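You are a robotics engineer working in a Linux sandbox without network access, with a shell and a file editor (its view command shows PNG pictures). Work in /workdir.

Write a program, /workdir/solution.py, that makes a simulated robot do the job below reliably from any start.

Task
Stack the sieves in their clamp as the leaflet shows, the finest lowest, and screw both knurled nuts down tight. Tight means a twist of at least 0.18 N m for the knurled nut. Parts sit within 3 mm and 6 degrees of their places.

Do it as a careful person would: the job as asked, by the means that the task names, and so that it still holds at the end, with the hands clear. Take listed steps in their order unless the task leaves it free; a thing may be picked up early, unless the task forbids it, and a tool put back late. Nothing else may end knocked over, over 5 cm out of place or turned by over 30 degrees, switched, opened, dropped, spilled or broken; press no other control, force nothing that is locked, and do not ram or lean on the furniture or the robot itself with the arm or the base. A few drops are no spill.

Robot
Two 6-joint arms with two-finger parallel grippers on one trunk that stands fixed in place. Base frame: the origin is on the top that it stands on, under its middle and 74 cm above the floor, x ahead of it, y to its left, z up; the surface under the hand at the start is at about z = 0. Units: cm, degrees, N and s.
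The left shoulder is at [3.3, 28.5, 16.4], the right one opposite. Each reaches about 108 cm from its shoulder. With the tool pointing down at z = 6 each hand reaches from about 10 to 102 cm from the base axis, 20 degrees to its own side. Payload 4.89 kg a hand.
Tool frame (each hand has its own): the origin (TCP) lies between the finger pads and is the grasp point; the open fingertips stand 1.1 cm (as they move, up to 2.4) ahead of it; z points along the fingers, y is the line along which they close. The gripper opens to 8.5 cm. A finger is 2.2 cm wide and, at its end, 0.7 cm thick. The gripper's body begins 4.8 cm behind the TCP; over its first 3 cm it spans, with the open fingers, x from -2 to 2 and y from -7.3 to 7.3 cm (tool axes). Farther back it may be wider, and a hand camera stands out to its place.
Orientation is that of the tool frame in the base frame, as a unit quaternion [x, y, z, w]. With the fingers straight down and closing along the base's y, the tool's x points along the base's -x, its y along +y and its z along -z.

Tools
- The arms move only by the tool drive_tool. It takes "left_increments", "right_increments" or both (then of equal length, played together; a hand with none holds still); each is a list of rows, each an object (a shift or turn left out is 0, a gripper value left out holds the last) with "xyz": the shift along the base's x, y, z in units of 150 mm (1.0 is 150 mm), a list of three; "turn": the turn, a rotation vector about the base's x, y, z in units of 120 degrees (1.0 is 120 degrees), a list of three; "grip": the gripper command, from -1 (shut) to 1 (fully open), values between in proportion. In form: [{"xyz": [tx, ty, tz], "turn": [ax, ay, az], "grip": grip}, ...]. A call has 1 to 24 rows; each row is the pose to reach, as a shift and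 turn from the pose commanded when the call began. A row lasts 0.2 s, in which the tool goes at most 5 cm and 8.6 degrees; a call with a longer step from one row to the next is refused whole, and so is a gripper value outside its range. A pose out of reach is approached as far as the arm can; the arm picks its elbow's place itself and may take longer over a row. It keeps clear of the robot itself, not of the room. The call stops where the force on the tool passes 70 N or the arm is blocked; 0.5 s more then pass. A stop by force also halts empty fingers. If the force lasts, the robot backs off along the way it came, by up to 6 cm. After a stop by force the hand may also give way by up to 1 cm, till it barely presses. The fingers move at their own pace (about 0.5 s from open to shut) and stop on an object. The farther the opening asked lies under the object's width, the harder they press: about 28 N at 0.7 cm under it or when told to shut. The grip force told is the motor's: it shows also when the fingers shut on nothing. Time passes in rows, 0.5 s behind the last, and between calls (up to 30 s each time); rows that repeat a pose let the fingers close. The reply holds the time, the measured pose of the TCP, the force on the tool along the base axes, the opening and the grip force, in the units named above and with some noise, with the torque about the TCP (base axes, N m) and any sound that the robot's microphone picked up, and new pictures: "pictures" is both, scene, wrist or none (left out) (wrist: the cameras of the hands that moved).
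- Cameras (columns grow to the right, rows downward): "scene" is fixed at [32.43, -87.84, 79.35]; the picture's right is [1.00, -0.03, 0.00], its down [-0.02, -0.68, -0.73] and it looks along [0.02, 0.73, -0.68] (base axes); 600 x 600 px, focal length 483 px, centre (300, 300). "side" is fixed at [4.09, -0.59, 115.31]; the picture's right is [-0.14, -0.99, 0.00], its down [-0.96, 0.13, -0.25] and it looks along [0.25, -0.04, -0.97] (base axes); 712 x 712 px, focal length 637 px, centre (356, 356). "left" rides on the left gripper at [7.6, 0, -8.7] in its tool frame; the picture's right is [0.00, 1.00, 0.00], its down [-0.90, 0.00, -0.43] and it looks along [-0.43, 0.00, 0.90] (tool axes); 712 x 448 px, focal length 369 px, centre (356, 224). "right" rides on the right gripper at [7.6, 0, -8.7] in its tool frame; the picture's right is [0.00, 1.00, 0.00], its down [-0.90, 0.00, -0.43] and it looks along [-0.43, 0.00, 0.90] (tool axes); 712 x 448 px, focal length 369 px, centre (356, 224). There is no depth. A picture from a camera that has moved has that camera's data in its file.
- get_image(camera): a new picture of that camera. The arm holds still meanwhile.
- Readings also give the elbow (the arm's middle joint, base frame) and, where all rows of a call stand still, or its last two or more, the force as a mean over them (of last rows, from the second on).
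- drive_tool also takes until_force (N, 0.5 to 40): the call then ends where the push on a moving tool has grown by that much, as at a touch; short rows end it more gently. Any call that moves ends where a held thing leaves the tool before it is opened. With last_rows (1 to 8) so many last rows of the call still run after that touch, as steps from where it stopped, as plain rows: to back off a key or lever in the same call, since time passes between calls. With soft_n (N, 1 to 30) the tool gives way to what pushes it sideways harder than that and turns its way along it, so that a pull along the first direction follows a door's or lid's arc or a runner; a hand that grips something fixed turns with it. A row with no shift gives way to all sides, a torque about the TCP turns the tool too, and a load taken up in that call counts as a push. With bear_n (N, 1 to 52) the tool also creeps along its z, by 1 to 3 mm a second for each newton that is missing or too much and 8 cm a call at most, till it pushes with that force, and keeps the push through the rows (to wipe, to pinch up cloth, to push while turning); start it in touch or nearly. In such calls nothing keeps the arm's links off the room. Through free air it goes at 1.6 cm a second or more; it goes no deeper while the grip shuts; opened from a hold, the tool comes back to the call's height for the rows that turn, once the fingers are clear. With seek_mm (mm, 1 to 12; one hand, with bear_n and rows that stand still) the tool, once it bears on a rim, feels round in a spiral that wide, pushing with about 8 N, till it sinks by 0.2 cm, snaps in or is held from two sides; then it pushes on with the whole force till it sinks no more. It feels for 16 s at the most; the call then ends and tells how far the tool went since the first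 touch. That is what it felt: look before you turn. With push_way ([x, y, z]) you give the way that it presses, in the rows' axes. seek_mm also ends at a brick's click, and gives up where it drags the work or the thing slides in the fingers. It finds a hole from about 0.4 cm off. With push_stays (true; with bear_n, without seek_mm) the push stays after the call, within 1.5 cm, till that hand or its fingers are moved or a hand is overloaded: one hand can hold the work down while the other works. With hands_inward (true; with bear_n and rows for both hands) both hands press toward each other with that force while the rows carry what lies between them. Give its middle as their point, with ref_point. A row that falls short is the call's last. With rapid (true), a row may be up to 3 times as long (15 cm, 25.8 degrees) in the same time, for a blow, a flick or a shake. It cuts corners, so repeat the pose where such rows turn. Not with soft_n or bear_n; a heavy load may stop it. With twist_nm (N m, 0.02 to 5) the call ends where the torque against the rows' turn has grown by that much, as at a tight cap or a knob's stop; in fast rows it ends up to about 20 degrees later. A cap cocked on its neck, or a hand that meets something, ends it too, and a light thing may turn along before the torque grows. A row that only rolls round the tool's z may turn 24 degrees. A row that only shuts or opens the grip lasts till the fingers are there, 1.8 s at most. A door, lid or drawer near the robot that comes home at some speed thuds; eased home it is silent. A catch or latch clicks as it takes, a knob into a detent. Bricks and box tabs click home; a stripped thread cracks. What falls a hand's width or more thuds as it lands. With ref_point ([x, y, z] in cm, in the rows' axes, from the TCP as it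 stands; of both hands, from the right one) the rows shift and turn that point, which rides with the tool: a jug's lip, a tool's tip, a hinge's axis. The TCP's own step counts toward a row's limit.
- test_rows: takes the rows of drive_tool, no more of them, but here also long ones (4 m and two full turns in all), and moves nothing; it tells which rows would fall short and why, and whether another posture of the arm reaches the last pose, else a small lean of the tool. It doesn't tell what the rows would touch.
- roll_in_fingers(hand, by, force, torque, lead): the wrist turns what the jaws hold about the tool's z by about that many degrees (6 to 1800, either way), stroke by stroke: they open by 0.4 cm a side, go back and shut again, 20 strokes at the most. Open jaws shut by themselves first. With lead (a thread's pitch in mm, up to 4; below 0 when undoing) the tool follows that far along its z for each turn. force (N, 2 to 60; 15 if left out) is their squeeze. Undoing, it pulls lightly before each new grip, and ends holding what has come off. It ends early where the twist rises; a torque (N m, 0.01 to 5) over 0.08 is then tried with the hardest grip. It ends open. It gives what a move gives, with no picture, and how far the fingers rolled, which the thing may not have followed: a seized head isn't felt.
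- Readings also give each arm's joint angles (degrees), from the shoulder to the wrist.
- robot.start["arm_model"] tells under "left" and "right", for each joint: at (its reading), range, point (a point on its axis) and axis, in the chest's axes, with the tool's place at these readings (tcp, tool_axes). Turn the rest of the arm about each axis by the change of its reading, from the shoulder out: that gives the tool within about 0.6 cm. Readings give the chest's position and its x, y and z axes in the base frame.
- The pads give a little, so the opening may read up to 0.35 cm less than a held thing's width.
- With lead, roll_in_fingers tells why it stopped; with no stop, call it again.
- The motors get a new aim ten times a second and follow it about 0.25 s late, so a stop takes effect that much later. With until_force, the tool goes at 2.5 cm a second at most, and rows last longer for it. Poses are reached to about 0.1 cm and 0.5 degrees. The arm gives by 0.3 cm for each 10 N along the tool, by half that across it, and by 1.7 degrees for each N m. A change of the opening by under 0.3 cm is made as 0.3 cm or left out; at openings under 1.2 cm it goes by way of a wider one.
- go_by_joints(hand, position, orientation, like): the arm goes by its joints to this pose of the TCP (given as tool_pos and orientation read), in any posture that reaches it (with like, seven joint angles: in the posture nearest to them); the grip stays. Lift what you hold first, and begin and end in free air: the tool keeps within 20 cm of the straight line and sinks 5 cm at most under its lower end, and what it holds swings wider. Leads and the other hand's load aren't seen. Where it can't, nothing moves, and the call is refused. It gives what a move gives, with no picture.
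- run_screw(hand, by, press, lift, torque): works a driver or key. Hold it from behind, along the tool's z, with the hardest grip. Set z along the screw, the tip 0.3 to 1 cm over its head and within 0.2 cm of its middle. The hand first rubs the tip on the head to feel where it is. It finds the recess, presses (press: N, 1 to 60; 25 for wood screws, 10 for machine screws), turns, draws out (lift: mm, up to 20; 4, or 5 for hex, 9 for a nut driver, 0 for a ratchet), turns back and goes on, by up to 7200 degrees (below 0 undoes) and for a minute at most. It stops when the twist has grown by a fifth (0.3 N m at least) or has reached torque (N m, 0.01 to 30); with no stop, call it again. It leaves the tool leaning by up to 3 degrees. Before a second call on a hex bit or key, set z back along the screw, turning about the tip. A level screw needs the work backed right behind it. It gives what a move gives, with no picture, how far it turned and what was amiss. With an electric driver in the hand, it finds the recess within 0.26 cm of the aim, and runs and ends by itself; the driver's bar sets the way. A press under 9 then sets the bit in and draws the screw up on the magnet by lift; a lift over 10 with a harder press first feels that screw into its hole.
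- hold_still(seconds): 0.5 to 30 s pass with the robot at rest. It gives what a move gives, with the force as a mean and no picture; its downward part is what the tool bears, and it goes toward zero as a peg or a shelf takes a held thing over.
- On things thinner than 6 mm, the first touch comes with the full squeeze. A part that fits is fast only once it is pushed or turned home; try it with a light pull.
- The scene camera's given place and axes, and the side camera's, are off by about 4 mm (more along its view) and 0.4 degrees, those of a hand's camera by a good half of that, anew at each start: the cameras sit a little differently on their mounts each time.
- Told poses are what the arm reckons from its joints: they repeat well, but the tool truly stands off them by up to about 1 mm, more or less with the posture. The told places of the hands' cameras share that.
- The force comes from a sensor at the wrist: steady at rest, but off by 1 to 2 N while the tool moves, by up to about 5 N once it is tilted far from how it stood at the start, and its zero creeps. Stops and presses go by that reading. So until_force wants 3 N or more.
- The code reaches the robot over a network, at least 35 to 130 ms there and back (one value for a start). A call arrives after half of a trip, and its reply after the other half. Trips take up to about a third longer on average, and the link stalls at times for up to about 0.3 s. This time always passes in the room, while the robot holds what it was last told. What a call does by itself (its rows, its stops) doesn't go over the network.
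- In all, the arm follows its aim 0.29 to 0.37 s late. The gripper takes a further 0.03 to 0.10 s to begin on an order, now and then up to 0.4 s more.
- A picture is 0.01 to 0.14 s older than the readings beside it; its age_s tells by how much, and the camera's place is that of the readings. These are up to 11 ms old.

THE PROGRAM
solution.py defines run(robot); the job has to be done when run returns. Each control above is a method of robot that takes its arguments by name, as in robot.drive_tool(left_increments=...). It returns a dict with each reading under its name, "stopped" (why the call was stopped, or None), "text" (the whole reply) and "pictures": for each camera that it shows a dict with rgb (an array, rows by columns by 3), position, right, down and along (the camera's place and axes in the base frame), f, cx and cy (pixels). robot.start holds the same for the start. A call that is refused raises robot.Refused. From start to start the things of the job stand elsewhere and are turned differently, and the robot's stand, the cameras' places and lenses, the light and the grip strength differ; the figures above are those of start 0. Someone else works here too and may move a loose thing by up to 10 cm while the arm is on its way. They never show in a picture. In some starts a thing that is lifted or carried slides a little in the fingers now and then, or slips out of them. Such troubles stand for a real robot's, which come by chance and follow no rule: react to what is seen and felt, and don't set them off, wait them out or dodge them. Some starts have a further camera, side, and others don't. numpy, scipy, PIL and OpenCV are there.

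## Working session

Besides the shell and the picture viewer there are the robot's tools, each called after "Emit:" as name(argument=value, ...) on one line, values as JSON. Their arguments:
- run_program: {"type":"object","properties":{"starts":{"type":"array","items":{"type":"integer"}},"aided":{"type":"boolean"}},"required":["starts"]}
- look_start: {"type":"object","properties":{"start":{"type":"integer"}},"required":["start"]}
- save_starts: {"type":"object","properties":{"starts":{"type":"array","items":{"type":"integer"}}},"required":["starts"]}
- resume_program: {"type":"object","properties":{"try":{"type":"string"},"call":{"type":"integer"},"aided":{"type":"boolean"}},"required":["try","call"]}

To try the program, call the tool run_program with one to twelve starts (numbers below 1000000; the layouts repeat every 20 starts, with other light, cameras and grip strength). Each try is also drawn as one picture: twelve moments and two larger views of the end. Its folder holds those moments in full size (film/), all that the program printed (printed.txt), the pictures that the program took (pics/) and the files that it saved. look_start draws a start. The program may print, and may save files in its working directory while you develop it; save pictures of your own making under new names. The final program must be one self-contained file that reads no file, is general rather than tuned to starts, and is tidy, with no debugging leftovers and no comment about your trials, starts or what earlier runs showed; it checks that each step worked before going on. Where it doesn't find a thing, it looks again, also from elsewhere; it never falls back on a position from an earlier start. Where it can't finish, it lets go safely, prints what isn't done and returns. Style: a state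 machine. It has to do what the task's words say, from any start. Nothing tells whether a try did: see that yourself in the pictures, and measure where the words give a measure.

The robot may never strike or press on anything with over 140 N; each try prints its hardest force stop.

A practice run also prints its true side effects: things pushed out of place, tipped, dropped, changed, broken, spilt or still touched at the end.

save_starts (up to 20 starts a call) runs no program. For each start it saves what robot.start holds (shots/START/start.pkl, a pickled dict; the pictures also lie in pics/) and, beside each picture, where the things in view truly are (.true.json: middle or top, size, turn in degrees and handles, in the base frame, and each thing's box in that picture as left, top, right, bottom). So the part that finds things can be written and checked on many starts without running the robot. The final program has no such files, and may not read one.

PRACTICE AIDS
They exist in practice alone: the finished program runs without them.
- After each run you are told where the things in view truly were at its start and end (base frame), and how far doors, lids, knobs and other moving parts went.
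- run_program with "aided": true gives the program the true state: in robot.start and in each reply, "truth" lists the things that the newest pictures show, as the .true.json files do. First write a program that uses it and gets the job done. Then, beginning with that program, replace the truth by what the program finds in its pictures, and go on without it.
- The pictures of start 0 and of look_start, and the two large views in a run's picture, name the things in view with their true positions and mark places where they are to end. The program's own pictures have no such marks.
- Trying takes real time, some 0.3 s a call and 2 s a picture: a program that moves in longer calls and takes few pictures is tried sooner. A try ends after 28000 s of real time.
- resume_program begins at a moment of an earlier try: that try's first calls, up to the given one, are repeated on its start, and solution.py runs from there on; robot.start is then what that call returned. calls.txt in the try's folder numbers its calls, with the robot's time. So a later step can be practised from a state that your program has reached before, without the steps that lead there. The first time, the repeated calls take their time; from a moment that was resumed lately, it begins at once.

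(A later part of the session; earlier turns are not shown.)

```bash
cd /workdir; grep -h "sink pan\|rim \|part_at_seat pan" runs/014_start40/trace.txt | cut -c1-110 | head -30; for s in 41 48 49 51 53; do echo $s; grep "sink pan" runs/014_start$s/trace.txt | awk '{printf "%s ", $5}'; echo; grep "part_at_seat pan" runs/014_start$s/trace.txt; done
```

```text
[24 41s]    rim [0.01 0.02]
[27 46s]    sink pan 0.49 aim [27.53 -8.95] -48.16 stop True
[30 52s]    sink pan 0.59 aim [27.35 -8.95] -48.16 stop True
[33 56s]    sink pan 0.64 aim [27.53 -9.13] -48.16 stop True
[36 62s]    sink pan 0.51 aim [27.53 -8.77] -48.16 stop True
[39 66s]    sink pan 0.58 aim [27.71 -8.95] -48.16 stop True
[42 71s]    sink pan 0.63 aim [27.35 -9.13] -48.16 stop True
[45 76s]    sink pan 0.50 aim [27.35 -8.77] -48.16 stop True
[48 81s]    sink pan 0.63 aim [27.71 -9.13] -48.16 stop True
[51 87s]    sink pan 0.53 aim [27.71 -8.77] -48.16 stop True
[54 92s]    sink pan 0.65 aim [27.17 -8.95] -48.16 stop True
[57 96s]    sink pan 0.66 aim [27.53 -9.31] -48.16 stop True
[60 101s]    sink pan 0.66 aim [27.53 -8.59] -48.16 stop True
[63 106s]    sink pan 0.62 aim [27.89 -8.95] -48.16 stop True
[66 111s]    sink pan 0.65 aim [27.17 -9.13] -48.16 stop True
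[69 116s]    sink pan 0.63 aim [27.17 -8.77] -48.16 stop True
[72 121s]    sink pan 0.66 aim [27.35 -9.31] -48.16 stop True
[75 126s]    sink pan 0.65 aim [27.35 -8.59] -48.16 stop True
[78 130s]    sink pan 0.64 aim [27.71 -9.31] -48.16 stop True
[81 135s]    sink pan 0.63 aim [27.71 -8.59] -48.16 stop True
[84 140s]    sink pan 0.63 aim [27.89 -9.13] -48.16 stop True
[87 145s]    sink pan 0.63 aim [27.89 -8.77] -48.16 stop True
[90 150s]    sink pan 0.53 aim [27.53 -8.95] -48.16 stop True
[107 182s]    rim [0.04 0.06]
[110 188s]    sink pan 0.42 aim [27.57 -8.93] -48.25 stop True
[113 193s]    sink pan 0.43 aim [27.39 -8.93] -48.25 stop True
[116 198s]    sink pan 0.30 aim [27.57 -9.11] -48.25 stop True
[119 204s]    sink pan 0.28 aim [27.57 -8.75] -48.25 stop True
[122 209s]    sink pan 0.30 aim [27.75 -8.93] -48.25 stop True
[125 214s]    sink pan 0.29 aim [27.39 -9.11] -48.25 stop True
41
0.42 0.49 0.62 0.42 0.61 0.62 0.51 0.60 0.63 0.65 0.61 0.60 0.59 0.62 0.64 0.62 0.57 0.64 0.63 0.60 0.60 0.44 0.44 0.47 0.60 0.49 0.56 0.59 0.55 0.58 0.49 0.63 0.62 0.63 0.60 0.62 0.61 0.59 0.58 0.62 0.61 0.60 0.62 0.41 0.48 0.49 0.48 0.52 0.55 0.48 0.56 0.55 0.61 0.55 0.56 0.68 0.59 0.59 0.58 0.62 0.59 0.61 0.61 0.60 0.60 0.48 0.07 
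[283 464s]    part_at_seat pan [-0.1  -0.12  0.01] lean0.1 f0.78
48
0.47 0.50 0.46 0.52 0.83 0.50 0.61 0.51 0.50 0.55 0.57 0.63 0.62 0.54 0.61 0.55 0.61 0.61 0.65 0.62 0.62 0.45 0.38 0.32 0.55 0.47 0.60 0.59 0.49 0.58 0.60 0.62 0.60 0.59 0.58 0.60 1.73 0.73 0.52 0.60 0.63 1.33 1.33 0.43 0.40 1.72 0.72 0.58 0.87 0.72 0.33 1.29 1.23 0.76 1.11 0.87 1.37 0.78 0.84 0.75 0.78 1.33 1.26 1.36 1.31 0.56 0.51 0.41 0.58 0.48 0.51 0.56 0.50 0.59 0.60 0.61 0.60 0.63 0.60 0.61 0.54 0.64 0.58 0.59 0.62 0.62 0.60 0.45 0.00 
[374 632s]    part_at_seat pan [-0.08  0.12  0.07] lean0.8 f0.77
49
0.40 0.53 0.61 0.08 
[38 61s]    part_at_seat pan [-0.04  0.14  0.04] lean0.4 f0.76
51
0.57 0.31 0.37 0.42 0.36 0.39 1.43 1.77 0.81 1.87 1.87 1.50 1.30 1.37 1.27 1.31 1.20 1.25 1.27 1.28 1.27 1.22 0.52 0.27 0.72 0.38 0.40 0.41 0.30 0.21 
[135 221s]    part_at_seat pan [-0.01  0.05  0.07] lean0.7 f0.75
53
0.36 0.41 0.57 0.55 0.57 0.57 1.68 1.66 1.40 1.28 1.68 1.41 2.12 0.85 1.64 1.65 1.39 1.25 1.28 1.30 1.31 1.19 0.44 0.50 0.51 0.08 
[121 200s]    part_at_seat pan [-0.07  0.08 -0.  ] lean0.1 f0.75
```

```bash
cd /workdir; grep -n -B12 -A16 "left the tool" runs/014_start48/trace.txt | cut -c1-170 | tail -42; echo; grep -A60 "FIT_ON_STUD nut" runs/014_start51/trace.txt | cut -c1-150 | grep -v "nut z.*f1\|measure" | head -70
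```

```text
304-[470 810s]    measure [ 0.05 -0.01  3.01] tilt 0.1 a 215.0
305-[470 810s]    sink green -0.01 aim [ 31.02 -20.66] -40.37 stop True
306-[470 810s] RELEASE green 
307-[471 812s] INSPECT green 
308-[472 813s]    part_at_seat green [ 0.06 -0.03 -0.07] lean1.2 f0.73
309-[473 815s] APPROACH yellow 
310-[477 824s] GRASP yellow right pick [ 12.18 -29.89   3.01  65.   -45.  ] place None None part [ 11.85 -30.59   0.  ] None
311-[482 833s] SET_ASIDE yellow 
312-[484 838s]    measure [-1.57  0.    2.66] tilt -45.0 a None
313-[488 847s] APPROACH yellow 
314-[490 850s] GRASP yellow right pick [ 44.01 -22.01   2.99  49.     0.  ] place 0.0 44.63409586358145 part [ 44.01 -22.01   0.  ] 179.0
315-[495 858s] CARRY yellow 
316:[497 860s]    stop: stopped in row 7 (right hand): the held thing left the tool; the commanded pose is now the
317:[497 860s] SETBACK the right arm was stopped: stopped in row 7 (right hand): the held thing left the tool; the commanded pose is now the measured one
318-[497 860s] RECOVER yellow 
319-[499 863s] APPROACH yellow 
320-[503 870s] SEARCH yellow 
321-[505 874s] SURVEY yellow 
322-[517 891s]    take_stock missing ['yellow'] washer:2.32 washer:2.00 orange:1.57 red:1.37 bar:1.37 nut:1.15 lid:1.12 nut:1.06
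323-[519 895s]    take_stock missing ['yellow'] washer:2.85 washer:2.50 orange:1.88 red:1.78 lid:1.61 bar:1.37 nut:1.23 nut:1.15
324-[521 899s]    take_stock missing ['yellow'] washer:2.99 washer:2.85 red:2.25 orange:1.88 lid:1.61 nut:1.54 bar:1.37 nut:1.23
325-[523 902s]    take_stock missing [] washer:3.48 washer:3.35 red:2.60 orange:2.20 nut:1.91 lid:1.61 nut:1.57 bar:1.37 yellow:0.49
326-[523 902s] APPROACH yellow 
327-[523 902s] SURVEY yellow 
328-[533 915s]    take_stock missing ['yellow'] washer:2.33 washer:1.98 orange:1.55 bar:1.38 red:1.36 lid:1.32 nut:1.09 nut:1.04
329-[535 919s]    take_stock missing ['yellow'] washer:2.85 washer:2.48 orange:1.90 red:1.79 lid:1.72 bar:1.38 nut:1.22 nut:1.09
330-[537 923s]    take_stock missing ['yellow'] washer:2.97 washer:2.85 red:2.23 orange:1.90 lid:1.72 nut:1.45 bar:1.38 nut:1.22
331-[539 926s]    take_stock missing [] washer:3.46 washer:3.30 red:2.59 orange:2.23 nut:1.82 lid:1.72 nut:1.54 bar:1.38 yellow:0.49
332-[539 926s] APPROACH yellow 
333-[541 931s] SEARCH yellow 

[441 748s] FIT_ON_STUD nut 
[443 750s]    nut z 27.72 f0.88
[443 750s]    stud_tip 7.0 [-0.11 -0.18  0.  ]
[446 756s]    nut z 23.56 f0.94
[446 756s]    sink nut 0.77 aim [25.63 -6.75] 40.92 stop True
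[446 756s] SCREW nut 
[448 820s]    nut z 23.12 f0.77
[450 885s]    nut z 22.82 f0.88
[452 961s]    nut z 22.74 f0.88
[452 961s] SETBACK the nut does not run down
[452 961s] RECOVER nut 
[453 962s] REVISIT nut 
[456 965s] INSPECT nut 
[457 967s]    part_at_seat nut [-0.08 -0.19 -0.06] lean0.5 f0.95
[457 967s] REGRASP nut 
[460 973s]    nut z 22.76 f0.96
[461 974s] SCREW nut 
[462 1025s]    stop: the twist at the wrist rose to the torque asked for
[463 1026s]    nut z 22.76 f0.97
[463 1026s] INSPECT nut 
[464 1028s]    part_at_seat nut [-0.12 -0.2  -0.06] lean1.1 f1.00
[465 1029s] APPROACH nut 
[467 1032s] GRASP nut right pick [ 38.6  -13.92   2.72  15.     0.  ] place -7.0 51.29544216157066 part [ 38.6  -13.92   0.  ] None
[472 1040s] CARRY nut 
[474 1044s]    nut z 26.63 f0.94
[474 1044s]    refit_clamp 0.19 [26.71  0.16 -0.  ] a-99.1 lean0.1 v0.66 f0.81
[474 1044s] FIT_ON_STUD nut 
[476 1045s]    nut z 27.76 f0.92
[476 1045s]    stud_tip -7.0 [-0.01 -0.06  0.  ]
[479 1051s]    nut z 23.49 f0.98
[479 1051s]    sink nut 0.69 aim [27.83  7.02] 51.30 stop True
[479 1051s] SCREW nut 
[481 1117s]    nut z 23.15 f0.81
[483 1180s]    nut z 22.84 f0.81
[484 1214s]    stop: the twist at the wrist rose to the torque asked for
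[485 1215s]    nut z 22.72 f0.91
[485 1215s] INSPECT nut 
[486 1216s]    part_at_seat nut [-0.08 -0.02 -0.03] lean0.3 f0.94
[487 1217s] APPROACH - 
[487 1217s] FINISH - 
```

```bash
cd /workdir && ls && wc -l src/*.py && cat src/a_head.py src/b_kin.py
```

```text
build.sh
dev
pics
runs
shots
solution.py
src
src_v1
start0
truth.py
   84 src/a_head.py
  138 src/b_kin.py
  343 src/c_see.py
  143 src/d_find.py
  157 src/e_arm.py
  261 src/f_scene.py
  140 src/g_plan.py
  382 src/h_job.py
 1648 total
"""Stack the sieves in their clamp, fit bar and washers, and screw both nuts down tight.

Units are cm, degrees and N in the robot's base frame. A hand pose is
[x, y, z, heading, tilt]: the fingers always close along a level line, the heading
is the way the hand camera faces, and a positive tilt leans the fingertips that way.
"""
import itertools
from contextlib import suppress
from dataclasses import dataclass, field
from functools import cached_property, partial

import cv2
import numpy as np
from scipy.spatial.transform import Rotation

# ---------------------------------------------------------------- the kit

SIEVES = ("purple", "blue", "teal", "green", "yellow", "orange", "red")  # finest first
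STACK = ("pan",) + SIEVES + ("lid",)
STEPS = STACK + ("bar", "washer", "washer", "nut", "nut")


@dataclass(frozen=True)
class Shape:
    radius: float  # what it takes up on the table
    height: float
    width: float  # between the pads
    pinch: float  # height of the fingertips over its underside
    opening: float  # of the fingers as they come and go


CUP = Shape(2.79, 2.6, 5.6, 1.0, 7.0)
SHAPES = {
    **{name: CUP for name in ("pan",) + SIEVES},
    "lid": Shape(2.73, 2.4, 2.4, 1.3, 4.2),
    "bar": Shape(1.3, 1.4, 2.6, 0.3, 4.4),
    "washer": Shape(1.09, 1.0, 2.2, 0.25, 3.8),
    "nut": Shape(1.45, 1.6, 2.9, 0.35, 4.5),
}
BORE, SPIGOT, LID_TOP, KNOB = 2.5, 0.65, 1.07, 1.18
BAR_HALF, HOLE, COLLAR = 8.5, 0.45, 0.6
BASE_HALF, BASE_TOP, RING, RING_TOP, FLOOR = (9.47, 4.98), 1.8, 3.06, 2.6, 1.9
SPAN, POST, SHOULDER, STUD, STUD_TOP = 7.0, 0.74, 20.4, 0.375, 23.8
PITCH = 2.0  # of the stack
THREAD = 1.25  # mm a turn
TWIST = 0.28  # N m; the task asks for 0.18 at least

UP = np.array([0.0, 0.0, 1.0])


class Setback(Exception):
    """A step did not work out; it may be tried again."""


class Stuck(Exception):
    """The job cannot go on."""


def wrap(angle, period=360.0):
    return (angle + period / 2) % period - period / 2


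def unit(angle):
    """Level unit vector(s) at a bearing."""
    a = np.radians(angle)
    return np.stack([np.cos(a), np.sin(a), np.zeros_like(a)], -1)


def bearing(v):
    return np.degrees(np.arctan2(v[..., 1], v[..., 0]))


def norm(v):
    return np.linalg.norm(v, axis=-1)


def dot(a, b):
    return (a * b).sum(-1)


def at_height(point, z):
    return np.array([point[0], point[1], z], float)


# ---------------------------------------------------------------- the robot's shape

MIRROR = {"right": 1.0, "left": -1.0}
ROOT = np.array([6.0, -42.0, 16.4])  # of the right arm; the left one mirrors it
UPPER_ARM, FOREARM, WRIST_SIDE, WRIST_AHEAD, HAND_LENGTH = 42.5, 39.2, 13.4, 10.0, 24.2
JOINT_LOW = np.array([-165.0, -90.0, 15.0, -60.0, 25.0, -168.0])
JOINT_HIGH = np.array([165.0, 105.0, 156.0, 265.0, 155.0, 168.0])
OPEN = 8.5


def pose(point, heading, tilt=0.0):
    return np.array([*point, heading, tilt], float)


def raised(p, dz):
    return p + np.array([0, 0, dz, 0, 0])


def tool_axes(p):
    """Rotation matrix (or matrices) of hand poses."""
    ahead, side = unit(p[..., 3]), unit(p[..., 3] + 90)
    t = np.radians(p[..., 4])[..., None]
    return np.stack([-ahead * np.cos(t) - UP * np.sin(t), side, ahead * np.sin(t) - UP * np.cos(t)], -1)


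def tip_lead(opening):
    """How far the fingertips stand ahead of the TCP."""
    sine = 0.643 - (OPEN - opening) / 11.4
    return 1.1 + 5.7 * (np.sqrt(1 - sine**2) - 0.766)


def hand_balls(opening):
    """The hand as balls (x, y, z, radius) in the tool frame."""
    dy, dz = (opening - OPEN) / 2, tip_lead(opening) - 1.1
    finger = [(0.7, 4.65, 0.7, 0.42, 1), (0.65, 4.7, -0.3, 0.52, 1), (0.55, 4.9, -1.5, 0.75, 1),
              (0.5, 5.3, -2.9, 1.1, 1), (0.5, 6.7, -4.0, 0.9, 1), (0.4, 6.6, -6.2, 0.95, 0.6),
              (0.5, 6.2, -8.5, 1.0, 0.3), (1.1, 3.6, -5.0, 1.0, 0.7)]
    balls = [(sx * x, sy * (y + dy * share), z + dz * share, r)
             for x, y, z, r, share in finger for sx in (1, -1) for sy in (1, -1)]
    balls += [(0, 1.8, -7.0, 2.2), (0, -1.8, -7.0, 2.2), (8.1, 0, -9.8, 3.1), (5.0, 0, -11.5, 1.9)]
    balls += [(0, 0, z, 4.2) for z in (-10.5, -14, -17.5, -21, -24.2, -27)]
    return np.array(balls)


def arm_chain(side, poses):
    """Inverse kinematics, elbow up: joint angles, the balls of the inner arm and of the outer arm."""
    flip = np.array([1.0, MIRROR[side], 1.0])
    axes = tool_axes(poses)
    x_axis, z_axis = axes[..., 0] * flip, axes[..., 2] * flip
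    wrist = poses[:, :3] * flip - HAND_LENGTH * z_axis - ROOT
    with np.errstate(invalid="ignore"):
        pan = bearing(wrist) - np.degrees(np.arcsin(WRIST_SIDE / norm(wrist[:, :2])))
        out, inward = unit(pan), unit(pan + 90)
        dip = np.arctan2(-dot(z_axis, out), -z_axis[:, 2])
        ahead = out * np.cos(dip)[:, None] - UP * np.sin(dip)[:, None]
        knuckle = wrist - WRIST_AHEAD * ahead
        r, h = dot(knuckle, out), knuckle[:, 2]
        bend = np.arccos((r**2 + h**2 - UPPER_ARM**2 - FOREARM**2) / (2 * UPPER_ARM * FOREARM))
    lean = np.arctan2(r, h) - np.arctan2(FOREARM * np.sin(bend), UPPER_ARM + FOREARM * np.cos(bend))
    roll = np.arctan2(dot(np.cross(-ahead, x_axis), z_axis), dot(-ahead, x_axis))
    joints = np.column_stack([pan, np.degrees(np.column_stack(
        [lean, bend, lean + bend - dip, np.arccos(dot(z_axis, inward)), roll]))])
    elbow = UPPER_ARM * (out * np.sin(lean)[:, None] + UP * np.cos(lean)[:, None])
    fore_end = knuckle - 12.7 * inward
    inner = [(inward * d, 6.3) for d in (0, 5, 10, 15.8)]
    inner += [(13.8 * inward + elbow * s, 5.5) for s in np.linspace(0.15, 1, 7)]
    outer = [(elbow + inward * d, 6.0) for d in (1, 8, 14)]
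    outer += [(elbow + (fore_end - elbow) * s, 5.9) for s in np.linspace(0.14, 1.04, 8)]
    outer += [(knuckle - inward * d, 4.2) for d in (14.5, 9, 4.5, 0)] + [(wrist - 5 * ahead, 4.1)]

    def balls(parts):
        return np.stack([np.column_stack([(c + ROOT) * flip, np.full(len(c), r)]) for c, r in parts], 1)

    return joints, balls(inner), balls(outer)


def carried(balls, poses):
    """Balls of the tool frame at each of the poses."""
    centres = poses[:, None, :3] + np.einsum("nij,kj->nki", tool_axes(poses), balls[:, :3])
    return np.concatenate([centres, np.broadcast_to(balls[:, 3:], centres.shape[:2] + (1,))], -1)


def ball_gap(a, b):
    return (norm(a[:, :, None, :3] - b[:, None, :, :3]) - a[:, :, None, 3] - b[:, None, :, 3]).min((1, 2))


def prism(centre, top, radius=0.0, half=(0.0, 0.0), angle=0.0, bottom=-1.0):
    """An upright obstacle whose ground plan is a rounded rectangle."""
    return [centre[0], centre[1], np.cos(np.radians(angle)), np.sin(np.radians(angle)), *half, radius, bottom, top]


def prism_gap(balls, prisms):
    x, y, c, s, hx, hy, radius, bottom, top = np.array(prisms, float).T
    dx, dy, z = balls[..., 0, None] - x, balls[..., 1, None] - y, balls[..., 2, None]
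    level = np.hypot(np.maximum(abs(dx * c + dy * s) - hx, 0), np.maximum(abs(dy * c - dx * s) - hy, 0)) - radius
    upright = np.maximum(bottom - z, z - top)
    gap = np.hypot(np.maximum(level, 0), np.maximum(upright, 0)) + np.minimum(np.maximum(level, upright), 0)
    return (gap - balls[..., 3, None]).min((-1, -2))


def arm_foot(side):
    centre = ROOT * [1, MIRROR[side], 1]
    return [prism(centre, 24, 6.2), prism(centre, 2.5, 7.7)]


FAR_AWAY = [prism((1000, 0), 0)]
CAMERA_STAND = [prism((0, 0), 8, 5.2), prism((-2, 0), 12, half=(10, 3), bottom=7),
                prism((-3, 0), 40, 1.8, (3, 0)), prism((-12, 0), 120, 2.0, (7, 0), bottom=40)]


def clearance(side, poses, tool, prisms, other_arm, margin):
    """The room to spare round the arm at each pose; far below zero where the pose is out of reach."""
    joints, inner, outer = arm_chain(side, poses)
    hand, wrist = carried(tool, poses), outer[:, -5:]
    gap = np.minimum.reduce([
        prism_gap(hand, prisms) - margin,
        prism_gap(np.concatenate([inner, outer], 1), prisms) - margin - 0.6,
        prism_gap(hand, arm_foot(side)) - 2.9,
        prism_gap(wrist, arm_foot(side)) - 1.6,
        prism_gap(outer, arm_foot(side)),
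        ball_gap(np.concatenate([hand, wrist], 1), inner) - 2.0,
        ball_gap(hand[:, tool[:, 2] > -13], outer[:, :-2]),
        ball_gap(np.concatenate([hand[:, tool[:, 3] > 2], outer], 1), other_arm[None]) - 3.5,
        (hand[..., 2] - hand[..., 3]).min(1) + 1.5,
    ])
    reachable = ((joints > JOINT_LOW) & (joints < JOINT_HIGH)).all(1)
    return np.where(reachable, gap, -99.0)


def sampled(way, stride=4.5, turn=7.5):
    """The poses along straight legs through the waypoints, the first left out."""
    poses = []
    for a, b in zip(way, way[1:]):
        n = int(np.ceil(max(norm(b[:3] - a[:3]) / stride, norm(b[3:] - a[3:]) / turn, 1e-6)))
        poses += [a + (b - a) * (i + 1) / n for i in range(n)]
    return np.array(poses)
```

```bash
cd /workdir && cat src/h_job.py
```

```text
# ---------------------------------------------------------------- the job

MOST_STATES, MOST_SURVEYS = 120, 4  # for one step
OVERVIEW = (("right", 38, -40), ("left", 38, 26), ("left", 40, 4), ("right", 40, -18))
FURTHER_VIEWS = (("right", 30, -18), ("right", 32, -56), ("right", 47, -36), ("left", 30, 14), ("left", 34, 48), ("left", 47, 20))
CLEAR = 30.4  # the hand's height when it is free of the clamp


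class Job:
    """A state machine: each state is a method that returns the next one."""

    def __init__(self, robot):
        self.link = Link(robot)
        self.arms = {side: Arm(self.link, side) for side in MIRROR}
        self.arms["left"].other, self.arms["right"].other = self.arms["right"], self.arms["left"]
        self.scene = Scene()
        self.planner = Planner(self.scene, list(self.arms.values()))
        self.move = None
        self.states = self.surveys = 0

    def run(self):
        state = self.wake
        while state:
            self.states += 1
            try:
                if self.states == MOST_STATES:
                    raise Stuck("one step takes too many tries")
                state = state()
            except Setback as why:
                print(f"setback: {why}")
                state = self.recover
            except Stuck as why:
                print(f"stopped: {why}; not done: {', '.join(self.scene.to_do()) or 'parking the arms'}")
                state = self.give_up

    # moving about

    def free_way(self, arm, goal, opening=None, onward=()):
        way = arm.route(goal, self.scene.for_travel(arm), arm.tool() if opening is None else hand_balls(opening))
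        return way if way and arm.reaches([*way, *onward], opening) else None

    def travel(self, arm, goal, opening=None, look=False, onward=()):
        """Go to a pose, provided that the hand can also go onward from it."""
        way = self.free_way(arm, goal, opening, onward)
        if way is None:
            self.planner.ruled_out.append((arm, [goal, *onward][-1]))
            raise Setback(f"the {arm.side} arm has no free way")
        return arm.follow(way, opening, look)

    def park(self, arm):
        if norm(arm.pose()[:3] - parked(arm)[:3]) > 2:
            self.travel(arm, parked(arm), None if arm.load else OPEN)

    def overview(self, side, x, y):
        """A view straight down from high up; the fingers in it show how the camera sits."""
        arm = self.arms[side]
        if norm(arm.other.pose()[:2] - (x, y)) < 32:
            self.park(arm.other)
        view = self.travel(arm, pose((x, y, 37), 0, -25), OPEN, look=True)
        if arm.camera.matched < 0.75:
            fitted = fitted_camera(self.link.readings["pictures"][side], view.table_colour())
            arm.camera = max(fitted, arm.camera, key=lambda camera: camera.matched)
        return arm.view(self.link.readings)

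    # states: finding the parts

    def wake(self):
        for arm in self.arms.values():
            arm.rise(37, opening=OPEN)
        return self.survey

    def survey(self):
        """Look the table over, from further places too while something is missing."""
        scene = self.scene
        self.surveys += 1
        if self.surveys > MOST_SURVEYS:
            raise Stuck(f"no {scene.to_do()[0] if scene.clamp else 'clamp'} stands in view and within reach")
        self.planner.ruled_out.clear()
        kinds = list(dict.fromkeys(scene.to_do())) + ["clamp"] * (not scene.placed)
        views = [self.overview(*place) for place in OVERVIEW]
        scene.leaflet = leaflet_prisms(views)
        sighted = []
        while views:
            sighted += things_in(views.pop(), kinds, *BENCH)
        scene.take_stock(sighted)
        for place in FURTHER_VIEWS:
            if scene.clamp is None or scene.missing():
                sighted += things_in(self.overview(*place), kinds, *BENCH)
                scene.take_stock(sighted)
        return self.approach

    def search(self):
        """Look round the place where the part was, from higher up."""
        arm, part = self.move.arm, self.move.part
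        for height in (17, 30):
            if part in self.scene.update(arm.rise(height, look=True), part.origin, 16):
                return self.approach
        self.scene.mirages.append(part.origin)
        return self.survey

    def approach(self):
        """Hover over the next part till a fresh look agrees with the plan."""
        scene = self.scene
        if not scene.to_do():
            return self.finish
        move = scene.clamp and self.planner.next_move()
        if move is None:
            return self.survey
        self.move = move
        self.park(move.arm.other)
        view = self.travel(move.arm, raised(move.pick, HOVER), SHAPES[move.part.kind].opening, True, [move.pick])
        if move.part not in scene.update(view, move.part.origin, 12):
            return self.search
        fresh = self.planner.next_move()
        if fresh is None or fresh.arm is not move.arm:
            return self.approach
        self.move, change = fresh, near_heading(fresh.pick, move.pick) - move.pick
        return self.grasp if norm(change[:3]) < 0.6 and norm(change[3:]) < 11 else self.approach

    # states: taking a part

    def grasp(self):
        arm, part, pick = self.move.arm, self.move.part, self.move.pick
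        shape, outline = SHAPES[part.kind], OUTLINES[part.kind]
        touched = arm.feel([raised(pick, HOVER - 0.5), pick], 0.5, 5.0)
        fit = fit_on_table(arm.look(), outline, part.origin, pick[3], 0.45)
        if touched or fit.found < 0.45 or norm(fit.origin - part.origin) > 0.35:
            arm.rise(pick[2] + HOVER)
            return self.approach
        pick = pick + [*(fit.origin - part.origin), 0, 0]
        part.origin = fit.origin
        arm.follow([pick])
        view = arm.grip(shape.width - 1.0, look=True)
        fit = refine(view, outline, part.origin, level_axes(pick[3]), (0.2, 0.2, 0, 0, 0, 0), (3, 2, 1.5))
        hold = arm.load = Hold(part, (fit.origin - view.tcp) @ view.tool, view.tool.T @ fit.axes,
                               None if part.angle is None else part.angle - pick[3], fit.found)
        if not arm.holds():
            raise Setback(f"the fingers missed the {part.kind}")
        self.scene.loose.remove(part)
        self.move.taken = True
        if part.kind in SIEVES:
            label = label_bearing(view, fit.origin, fit.axes)
            hold.angle = hold.angle if label is None else label
        arm.rise(pick[2] + HOVER)
        unread = part.kind in SIEVES and hold.angle is None and part.set_aside < 2
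        return self.set_aside if self.move.place is None or unread else self.carry

    def check_hold(self, view):
        arm = self.move.arm
        if not arm.holds():
            raise Setback(f"the {self.move.part.kind} slipped out of the fingers")
        arm.load.measure(view)

    def set_aside(self):
        """Stand the held part on a free spot, from where it can be taken squarely."""
        arm, part = self.move.arm, self.move.part
        hold, goal = arm.load, self.planner.spot(arm)
        origin = goal[:3] + tool_axes(goal) @ hold.offset
        self.check_hold(self.travel(arm, raised(goal, HOVER), look=True, onward=[goal]))
        goal = hold.hand_pose(origin, goal[3])
        arm.follow([raised(goal, HOVER), raised(goal, 3.2)])
        arm.feel([raised(goal, -0.4)], 0.2)
        arm.let_go()
        part.set_aside += 1
        self.back_on_table(origin, None if hold.angle is None else hold.angle + goal[3])
        arm.rise(goal[2] + HOVER)
        return self.approach

    def back_on_table(self, point, angle):
        part, self.move.taken = self.move.part, False
        part.origin, part.angle, part.blank = at_height(point, 0), angle, []
        self.scene.loose.append(part)

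    # states: fitting a part

    def over_seat(self, z):
        move = self.move
        return move.arm.load.hand_pose(self.scene.seat(move.part.kind, move.place, z), move.heading)

    def settle_heading(self):
        """A sieve's label is to face the front, and the bar to lie along the clamp."""
        move, hold = self.move, self.move.arm.load
        if move.part.kind in SIEVES and hold.angle is not None:
            move.heading = self.scene.front() - hold.angle
        elif move.part.kind == "bar":
            move.heading += wrap(self.scene.clamp.angle - move.heading, 180)

    def carry(self):
        """Bring the part over the clamp and measure both; the bar waits to one side, to leave the studs in view."""
        move, arm, kind = self.move, self.move.arm, self.move.part.kind
        self.settle_heading()
        goal = self.over_seat(ENTRY)
        goal[:3] += 4.0 * unit(goal[3] + 90) * (kind == "bar")
        view = self.travel(arm, goal, look=True, onward=[self.over_seat(SEATS[kind])])
        self.check_hold(view)
        if self.scene.refit_clamp(view, arm.load) > 0.7:
            return self.carry
        self.settle_heading()
        cost = self.planner.clamp_cost(arm, arm.load, move.place, [move.heading])
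        if not np.isfinite(cost[0]) or abs(arm.load.tilt) > (2.5 if kind == "nut" else 12):
            return self.set_aside
        return self.stack if kind in STACK else self.fit_bar if kind == "bar" else self.fit_on_stud

    def sink(self, aim, end, stride, force=4.0):
        """Lower the part by feel to a height at the most; returns that of the highest point of its underside."""
        arm, kind = self.move.arm, self.move.part.kind
        centre, heading = aim
        arm.feel([arm.load.hand_pose(at_height(centre, end), heading)], stride, force)
        self.check_hold(arm.look())
        origin, axes = arm.load.frame(*arm.frame())
        return origin[2] + abs(axes[2, 0]) * (SPAN if kind == "bar" else SHAPES[kind].radius)

    def find_way_in(self, aims, start, end, inside, stride):
        """Try one aim after another till the part sinks under a height; failing that, take the best if it is close."""
        arm = self.move.arm

        def probe(aim):
            over = arm.load.hand_pose(at_height(aim[0], start), aim[1])
            arm.follow([raised(arm.pose(), max(over[2] - arm.pose()[2], 0)), over])
            return self.sink(aim, end, stride)

        heights = []
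        for aim in aims:
            heights.append(probe(aim))
            if heights[-1] < inside:
                return aim, heights[-1]
        aim = aims[np.argmin(heights)]
        height = probe(aim)
        if height > inside + 0.15:
            raise Setback(f"the {self.move.part.kind} does not go in")
        return aim, height

    def stack(self):
        """Go down between the posts and seat the part in the rim under it."""
        move, seat = self.move, SEATS[self.move.part.kind]
        view = move.arm.follow([self.over_seat(ENTRY), self.over_seat(seat + 2.0)], look=True)
        self.check_hold(view)
        centre = self.scene.rim(view, move.arm.load)
        aims = [(centre + shift, move.heading) for shift in grid(0.36, 0.18)]
        _, height = self.find_way_in(aims, seat + 1.3, seat - 0.7, seat + 0.25, 0.15)
        if height < seat - 0.5:
            raise Setback(f"nothing bears the {move.part.kind}")
        return self.release

    def stud_tip(self, x, offsets):
        """Measure a stud's tip with the held part at these offsets from it, ahead and aside."""
        arm, heading = self.move.arm, self.move.heading
        guess, tips = self.scene.seat("bar", x, STUD_TOP), []
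        for offset in offsets:
            way = self.free_way(arm, arm.load.hand_pose(guess + level_axes(heading) @ [*offset, 4.0], heading))
            if way:
                view = arm.follow(way, look=True)
                self.check_hold(view)
                tips.append(self.scene.stud_tip(view, x, arm.load))
        return np.mean([tip for tip in tips if tip is not None] or [guess], 0)

    def fit_bar(self):
        """Pass both holes over the studs; the aims shift each end sideways, and the bar lengthwise."""
        heading = self.move.heading
        behind = -SPAN * np.sign(dot(self.scene.clamp.axes[:, 0], unit(heading)))
        front, back = (self.stud_tip(x, ((5.5, 3.7), (5.5, -3.7))) for x in (-behind, behind))
        heading = self.move.heading = bearing(front - back)
        shifts = sorted(itertools.product((0, 0.1, -0.1), repeat=3), key=norm)
        aims = [((front + back) / 2 + level_axes(heading) @ [along, (a + b) / 2, 0], heading + np.degrees((a - b) / (2 * SPAN)))
                for along, a, b in shifts]
        self.move.arm.follow([self.over_seat(ENTRY)])
        return self.slide_down(self.find_way_in(aims, STUD_TOP + 0.6, STUD_TOP - 0.55, STUD_TOP - 0.35, 0.06)[0])

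    def fit_on_stud(self):
        """Pass a washer over its stud, or set a nut on the start of the thread."""
        move = self.move
        tip = self.stud_tip(move.place, ((0, 0),))
        aims = [(tip + shift, move.heading) for shift in grid(0.2, 0.1)]
        if move.part.kind == "nut":
            self.find_way_in(aims, STUD_TOP + 0.6, NUT_START - 0.4, NUT_START + 0.1, 0.08)
            return self.screw
        return self.slide_down(self.find_way_in(aims, STUD_TOP + 0.6, STUD_TOP - 0.7, STUD_TOP - 0.45, 0.08)[0])

    def slide_down(self, aim):
        seat = SEATS[self.move.part.kind]
        for force in (4.0, 5.5, 7.0):
            if self.sink(aim, seat - 0.5, 0.18, force) < seat + 0.3:
                return self.release
        self.move.arm.let_go()
        return self.inspect

    def screw(self):
        """Run the nut down, watching that it sinks, till the twist rises to what is asked."""
        arm = self.move.arm
        nut, _ = arm.load.frame(*arm.frame())
        arm.load = None
        while True:
            reply = self.link.call("roll_in_fingers", hand=arm.side, by=1800, lead=THREAD, torque=TWIST)
            before, nut = nut, fit_height(arm.look(), nut_outline, nut, np.eye(3)).origin
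            if "twist" in (reply["stopped"] or "") and nut[2] < SEATS["nut"] + 0.25:
                self.move.fitted = True
                return self.inspect
            if nut[2] > before[2] - 0.1:
                raise Setback("the nut does not run down")

    def release(self):
        self.move.arm.let_go()
        self.move.fitted = True
        return self.inspect

    def inspect(self):
        """See, with the hand just above it, whether the part sits in its place."""
        move, scene, kind = self.move, self.scene, self.move.part.kind
        seat = scene.seat(kind, move.place)
        hand = pick_poses(Part(kind, seat), move.arm.pose()[3:4], 0)[0]
        fit = scene.part_at_seat(move.arm.rise(hand[2] + 3.5, look=True), kind, move.place)
        if fit is not None and not (scene.is_home(fit, kind, move.place) and (move.fitted or kind != "nut")):
            move.part.origin, move.fitted = fit.origin, False
            return self.regrasp
        move.taken = False
        if fit is not None or move.fitted:
            scene.placed.append((kind, move.place))
            self.states = self.surveys = 0
        move.arm.rise(CLEAR)
        return self.approach

    # states: putting things right

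    def recover(self):
        """Back out of whatever went wrong and take the step up again."""
        move, clamp = self.move, self.scene.clamp
        if move is None:
            return self.wake
        arm, kind = move.arm, move.part.kind
        if arm.load and not arm.holds():
            arm.let_go()
        here = arm.pose()
        arm.rise(CLEAR if norm((here[:3] - clamp.origin)[:2]) < SPAN + 2 else 9)
        if arm.load:
            return self.set_aside
        if move.taken and move.place is not None and norm((here[:3] - self.scene.seat(kind, move.place))[:2]) < 5:
            return self.revisit
        if move.taken:
            self.back_on_table(here, here[3] if kind == "bar" else None)
        return self.approach

    def revisit(self):
        """Bring the empty hand back over the place where the part left it."""
        move, kind = self.move, self.move.part.kind
        hand = pick_poses(Part(kind, self.scene.seat(kind, move.place)), np.array([move.heading]), 0)[0]
        self.travel(move.arm, raised(hand, CLEAR - hand[2]), SHAPES[kind].opening)
        move.arm.feel([raised(hand, 3.5)], 0.5, 5.0)
        return self.inspect

    def regrasp(self):
        """Take up a part that lies amiss; a nut that resists a light pull is on the thread and is screwed on."""
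        move, arm, part = self.move, self.move.arm, self.move.part
        pick = pick_poses(part, np.array([move.heading]), 0)[0]
        arm.follow([raised(arm.pose(), max(pick[2] + 2.5 - arm.pose()[2], 0)), raised(pick, 2.5)])
        arm.feel([pick], 0.25)
        view = arm.grip(SHAPES[part.kind].width - 1.0, look=True)
        part.angle = pick[3] if part.kind == "bar" else None
        arm.load = hold_from(part, arm.pose())
        arm.load.offset[1], arm.load.found = 0.0, 1.0
        self.check_hold(view)
        if arm.feel([raised(arm.pose(), 1.0)], 0.1, 5.0) and part.kind == "nut":
            return self.screw
        arm.rise(CLEAR)
        return self.set_aside

    # states: the end

    def finish(self):
        for arm in self.arms.values():
            self.park(arm)
        print("done: the sieves are stacked and both nuts are tight")

    def give_up(self):
        """Put down what is held and take the hands out of the way, as far as that works."""
        steps = [self.set_aside] * bool(self.move and self.move.arm.holds())
        for step in steps + [partial(self.park, arm) for arm in self.arms.values()]:
            with suppress(Setback):
                step()


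def run(robot):
    Job(robot).run()
```

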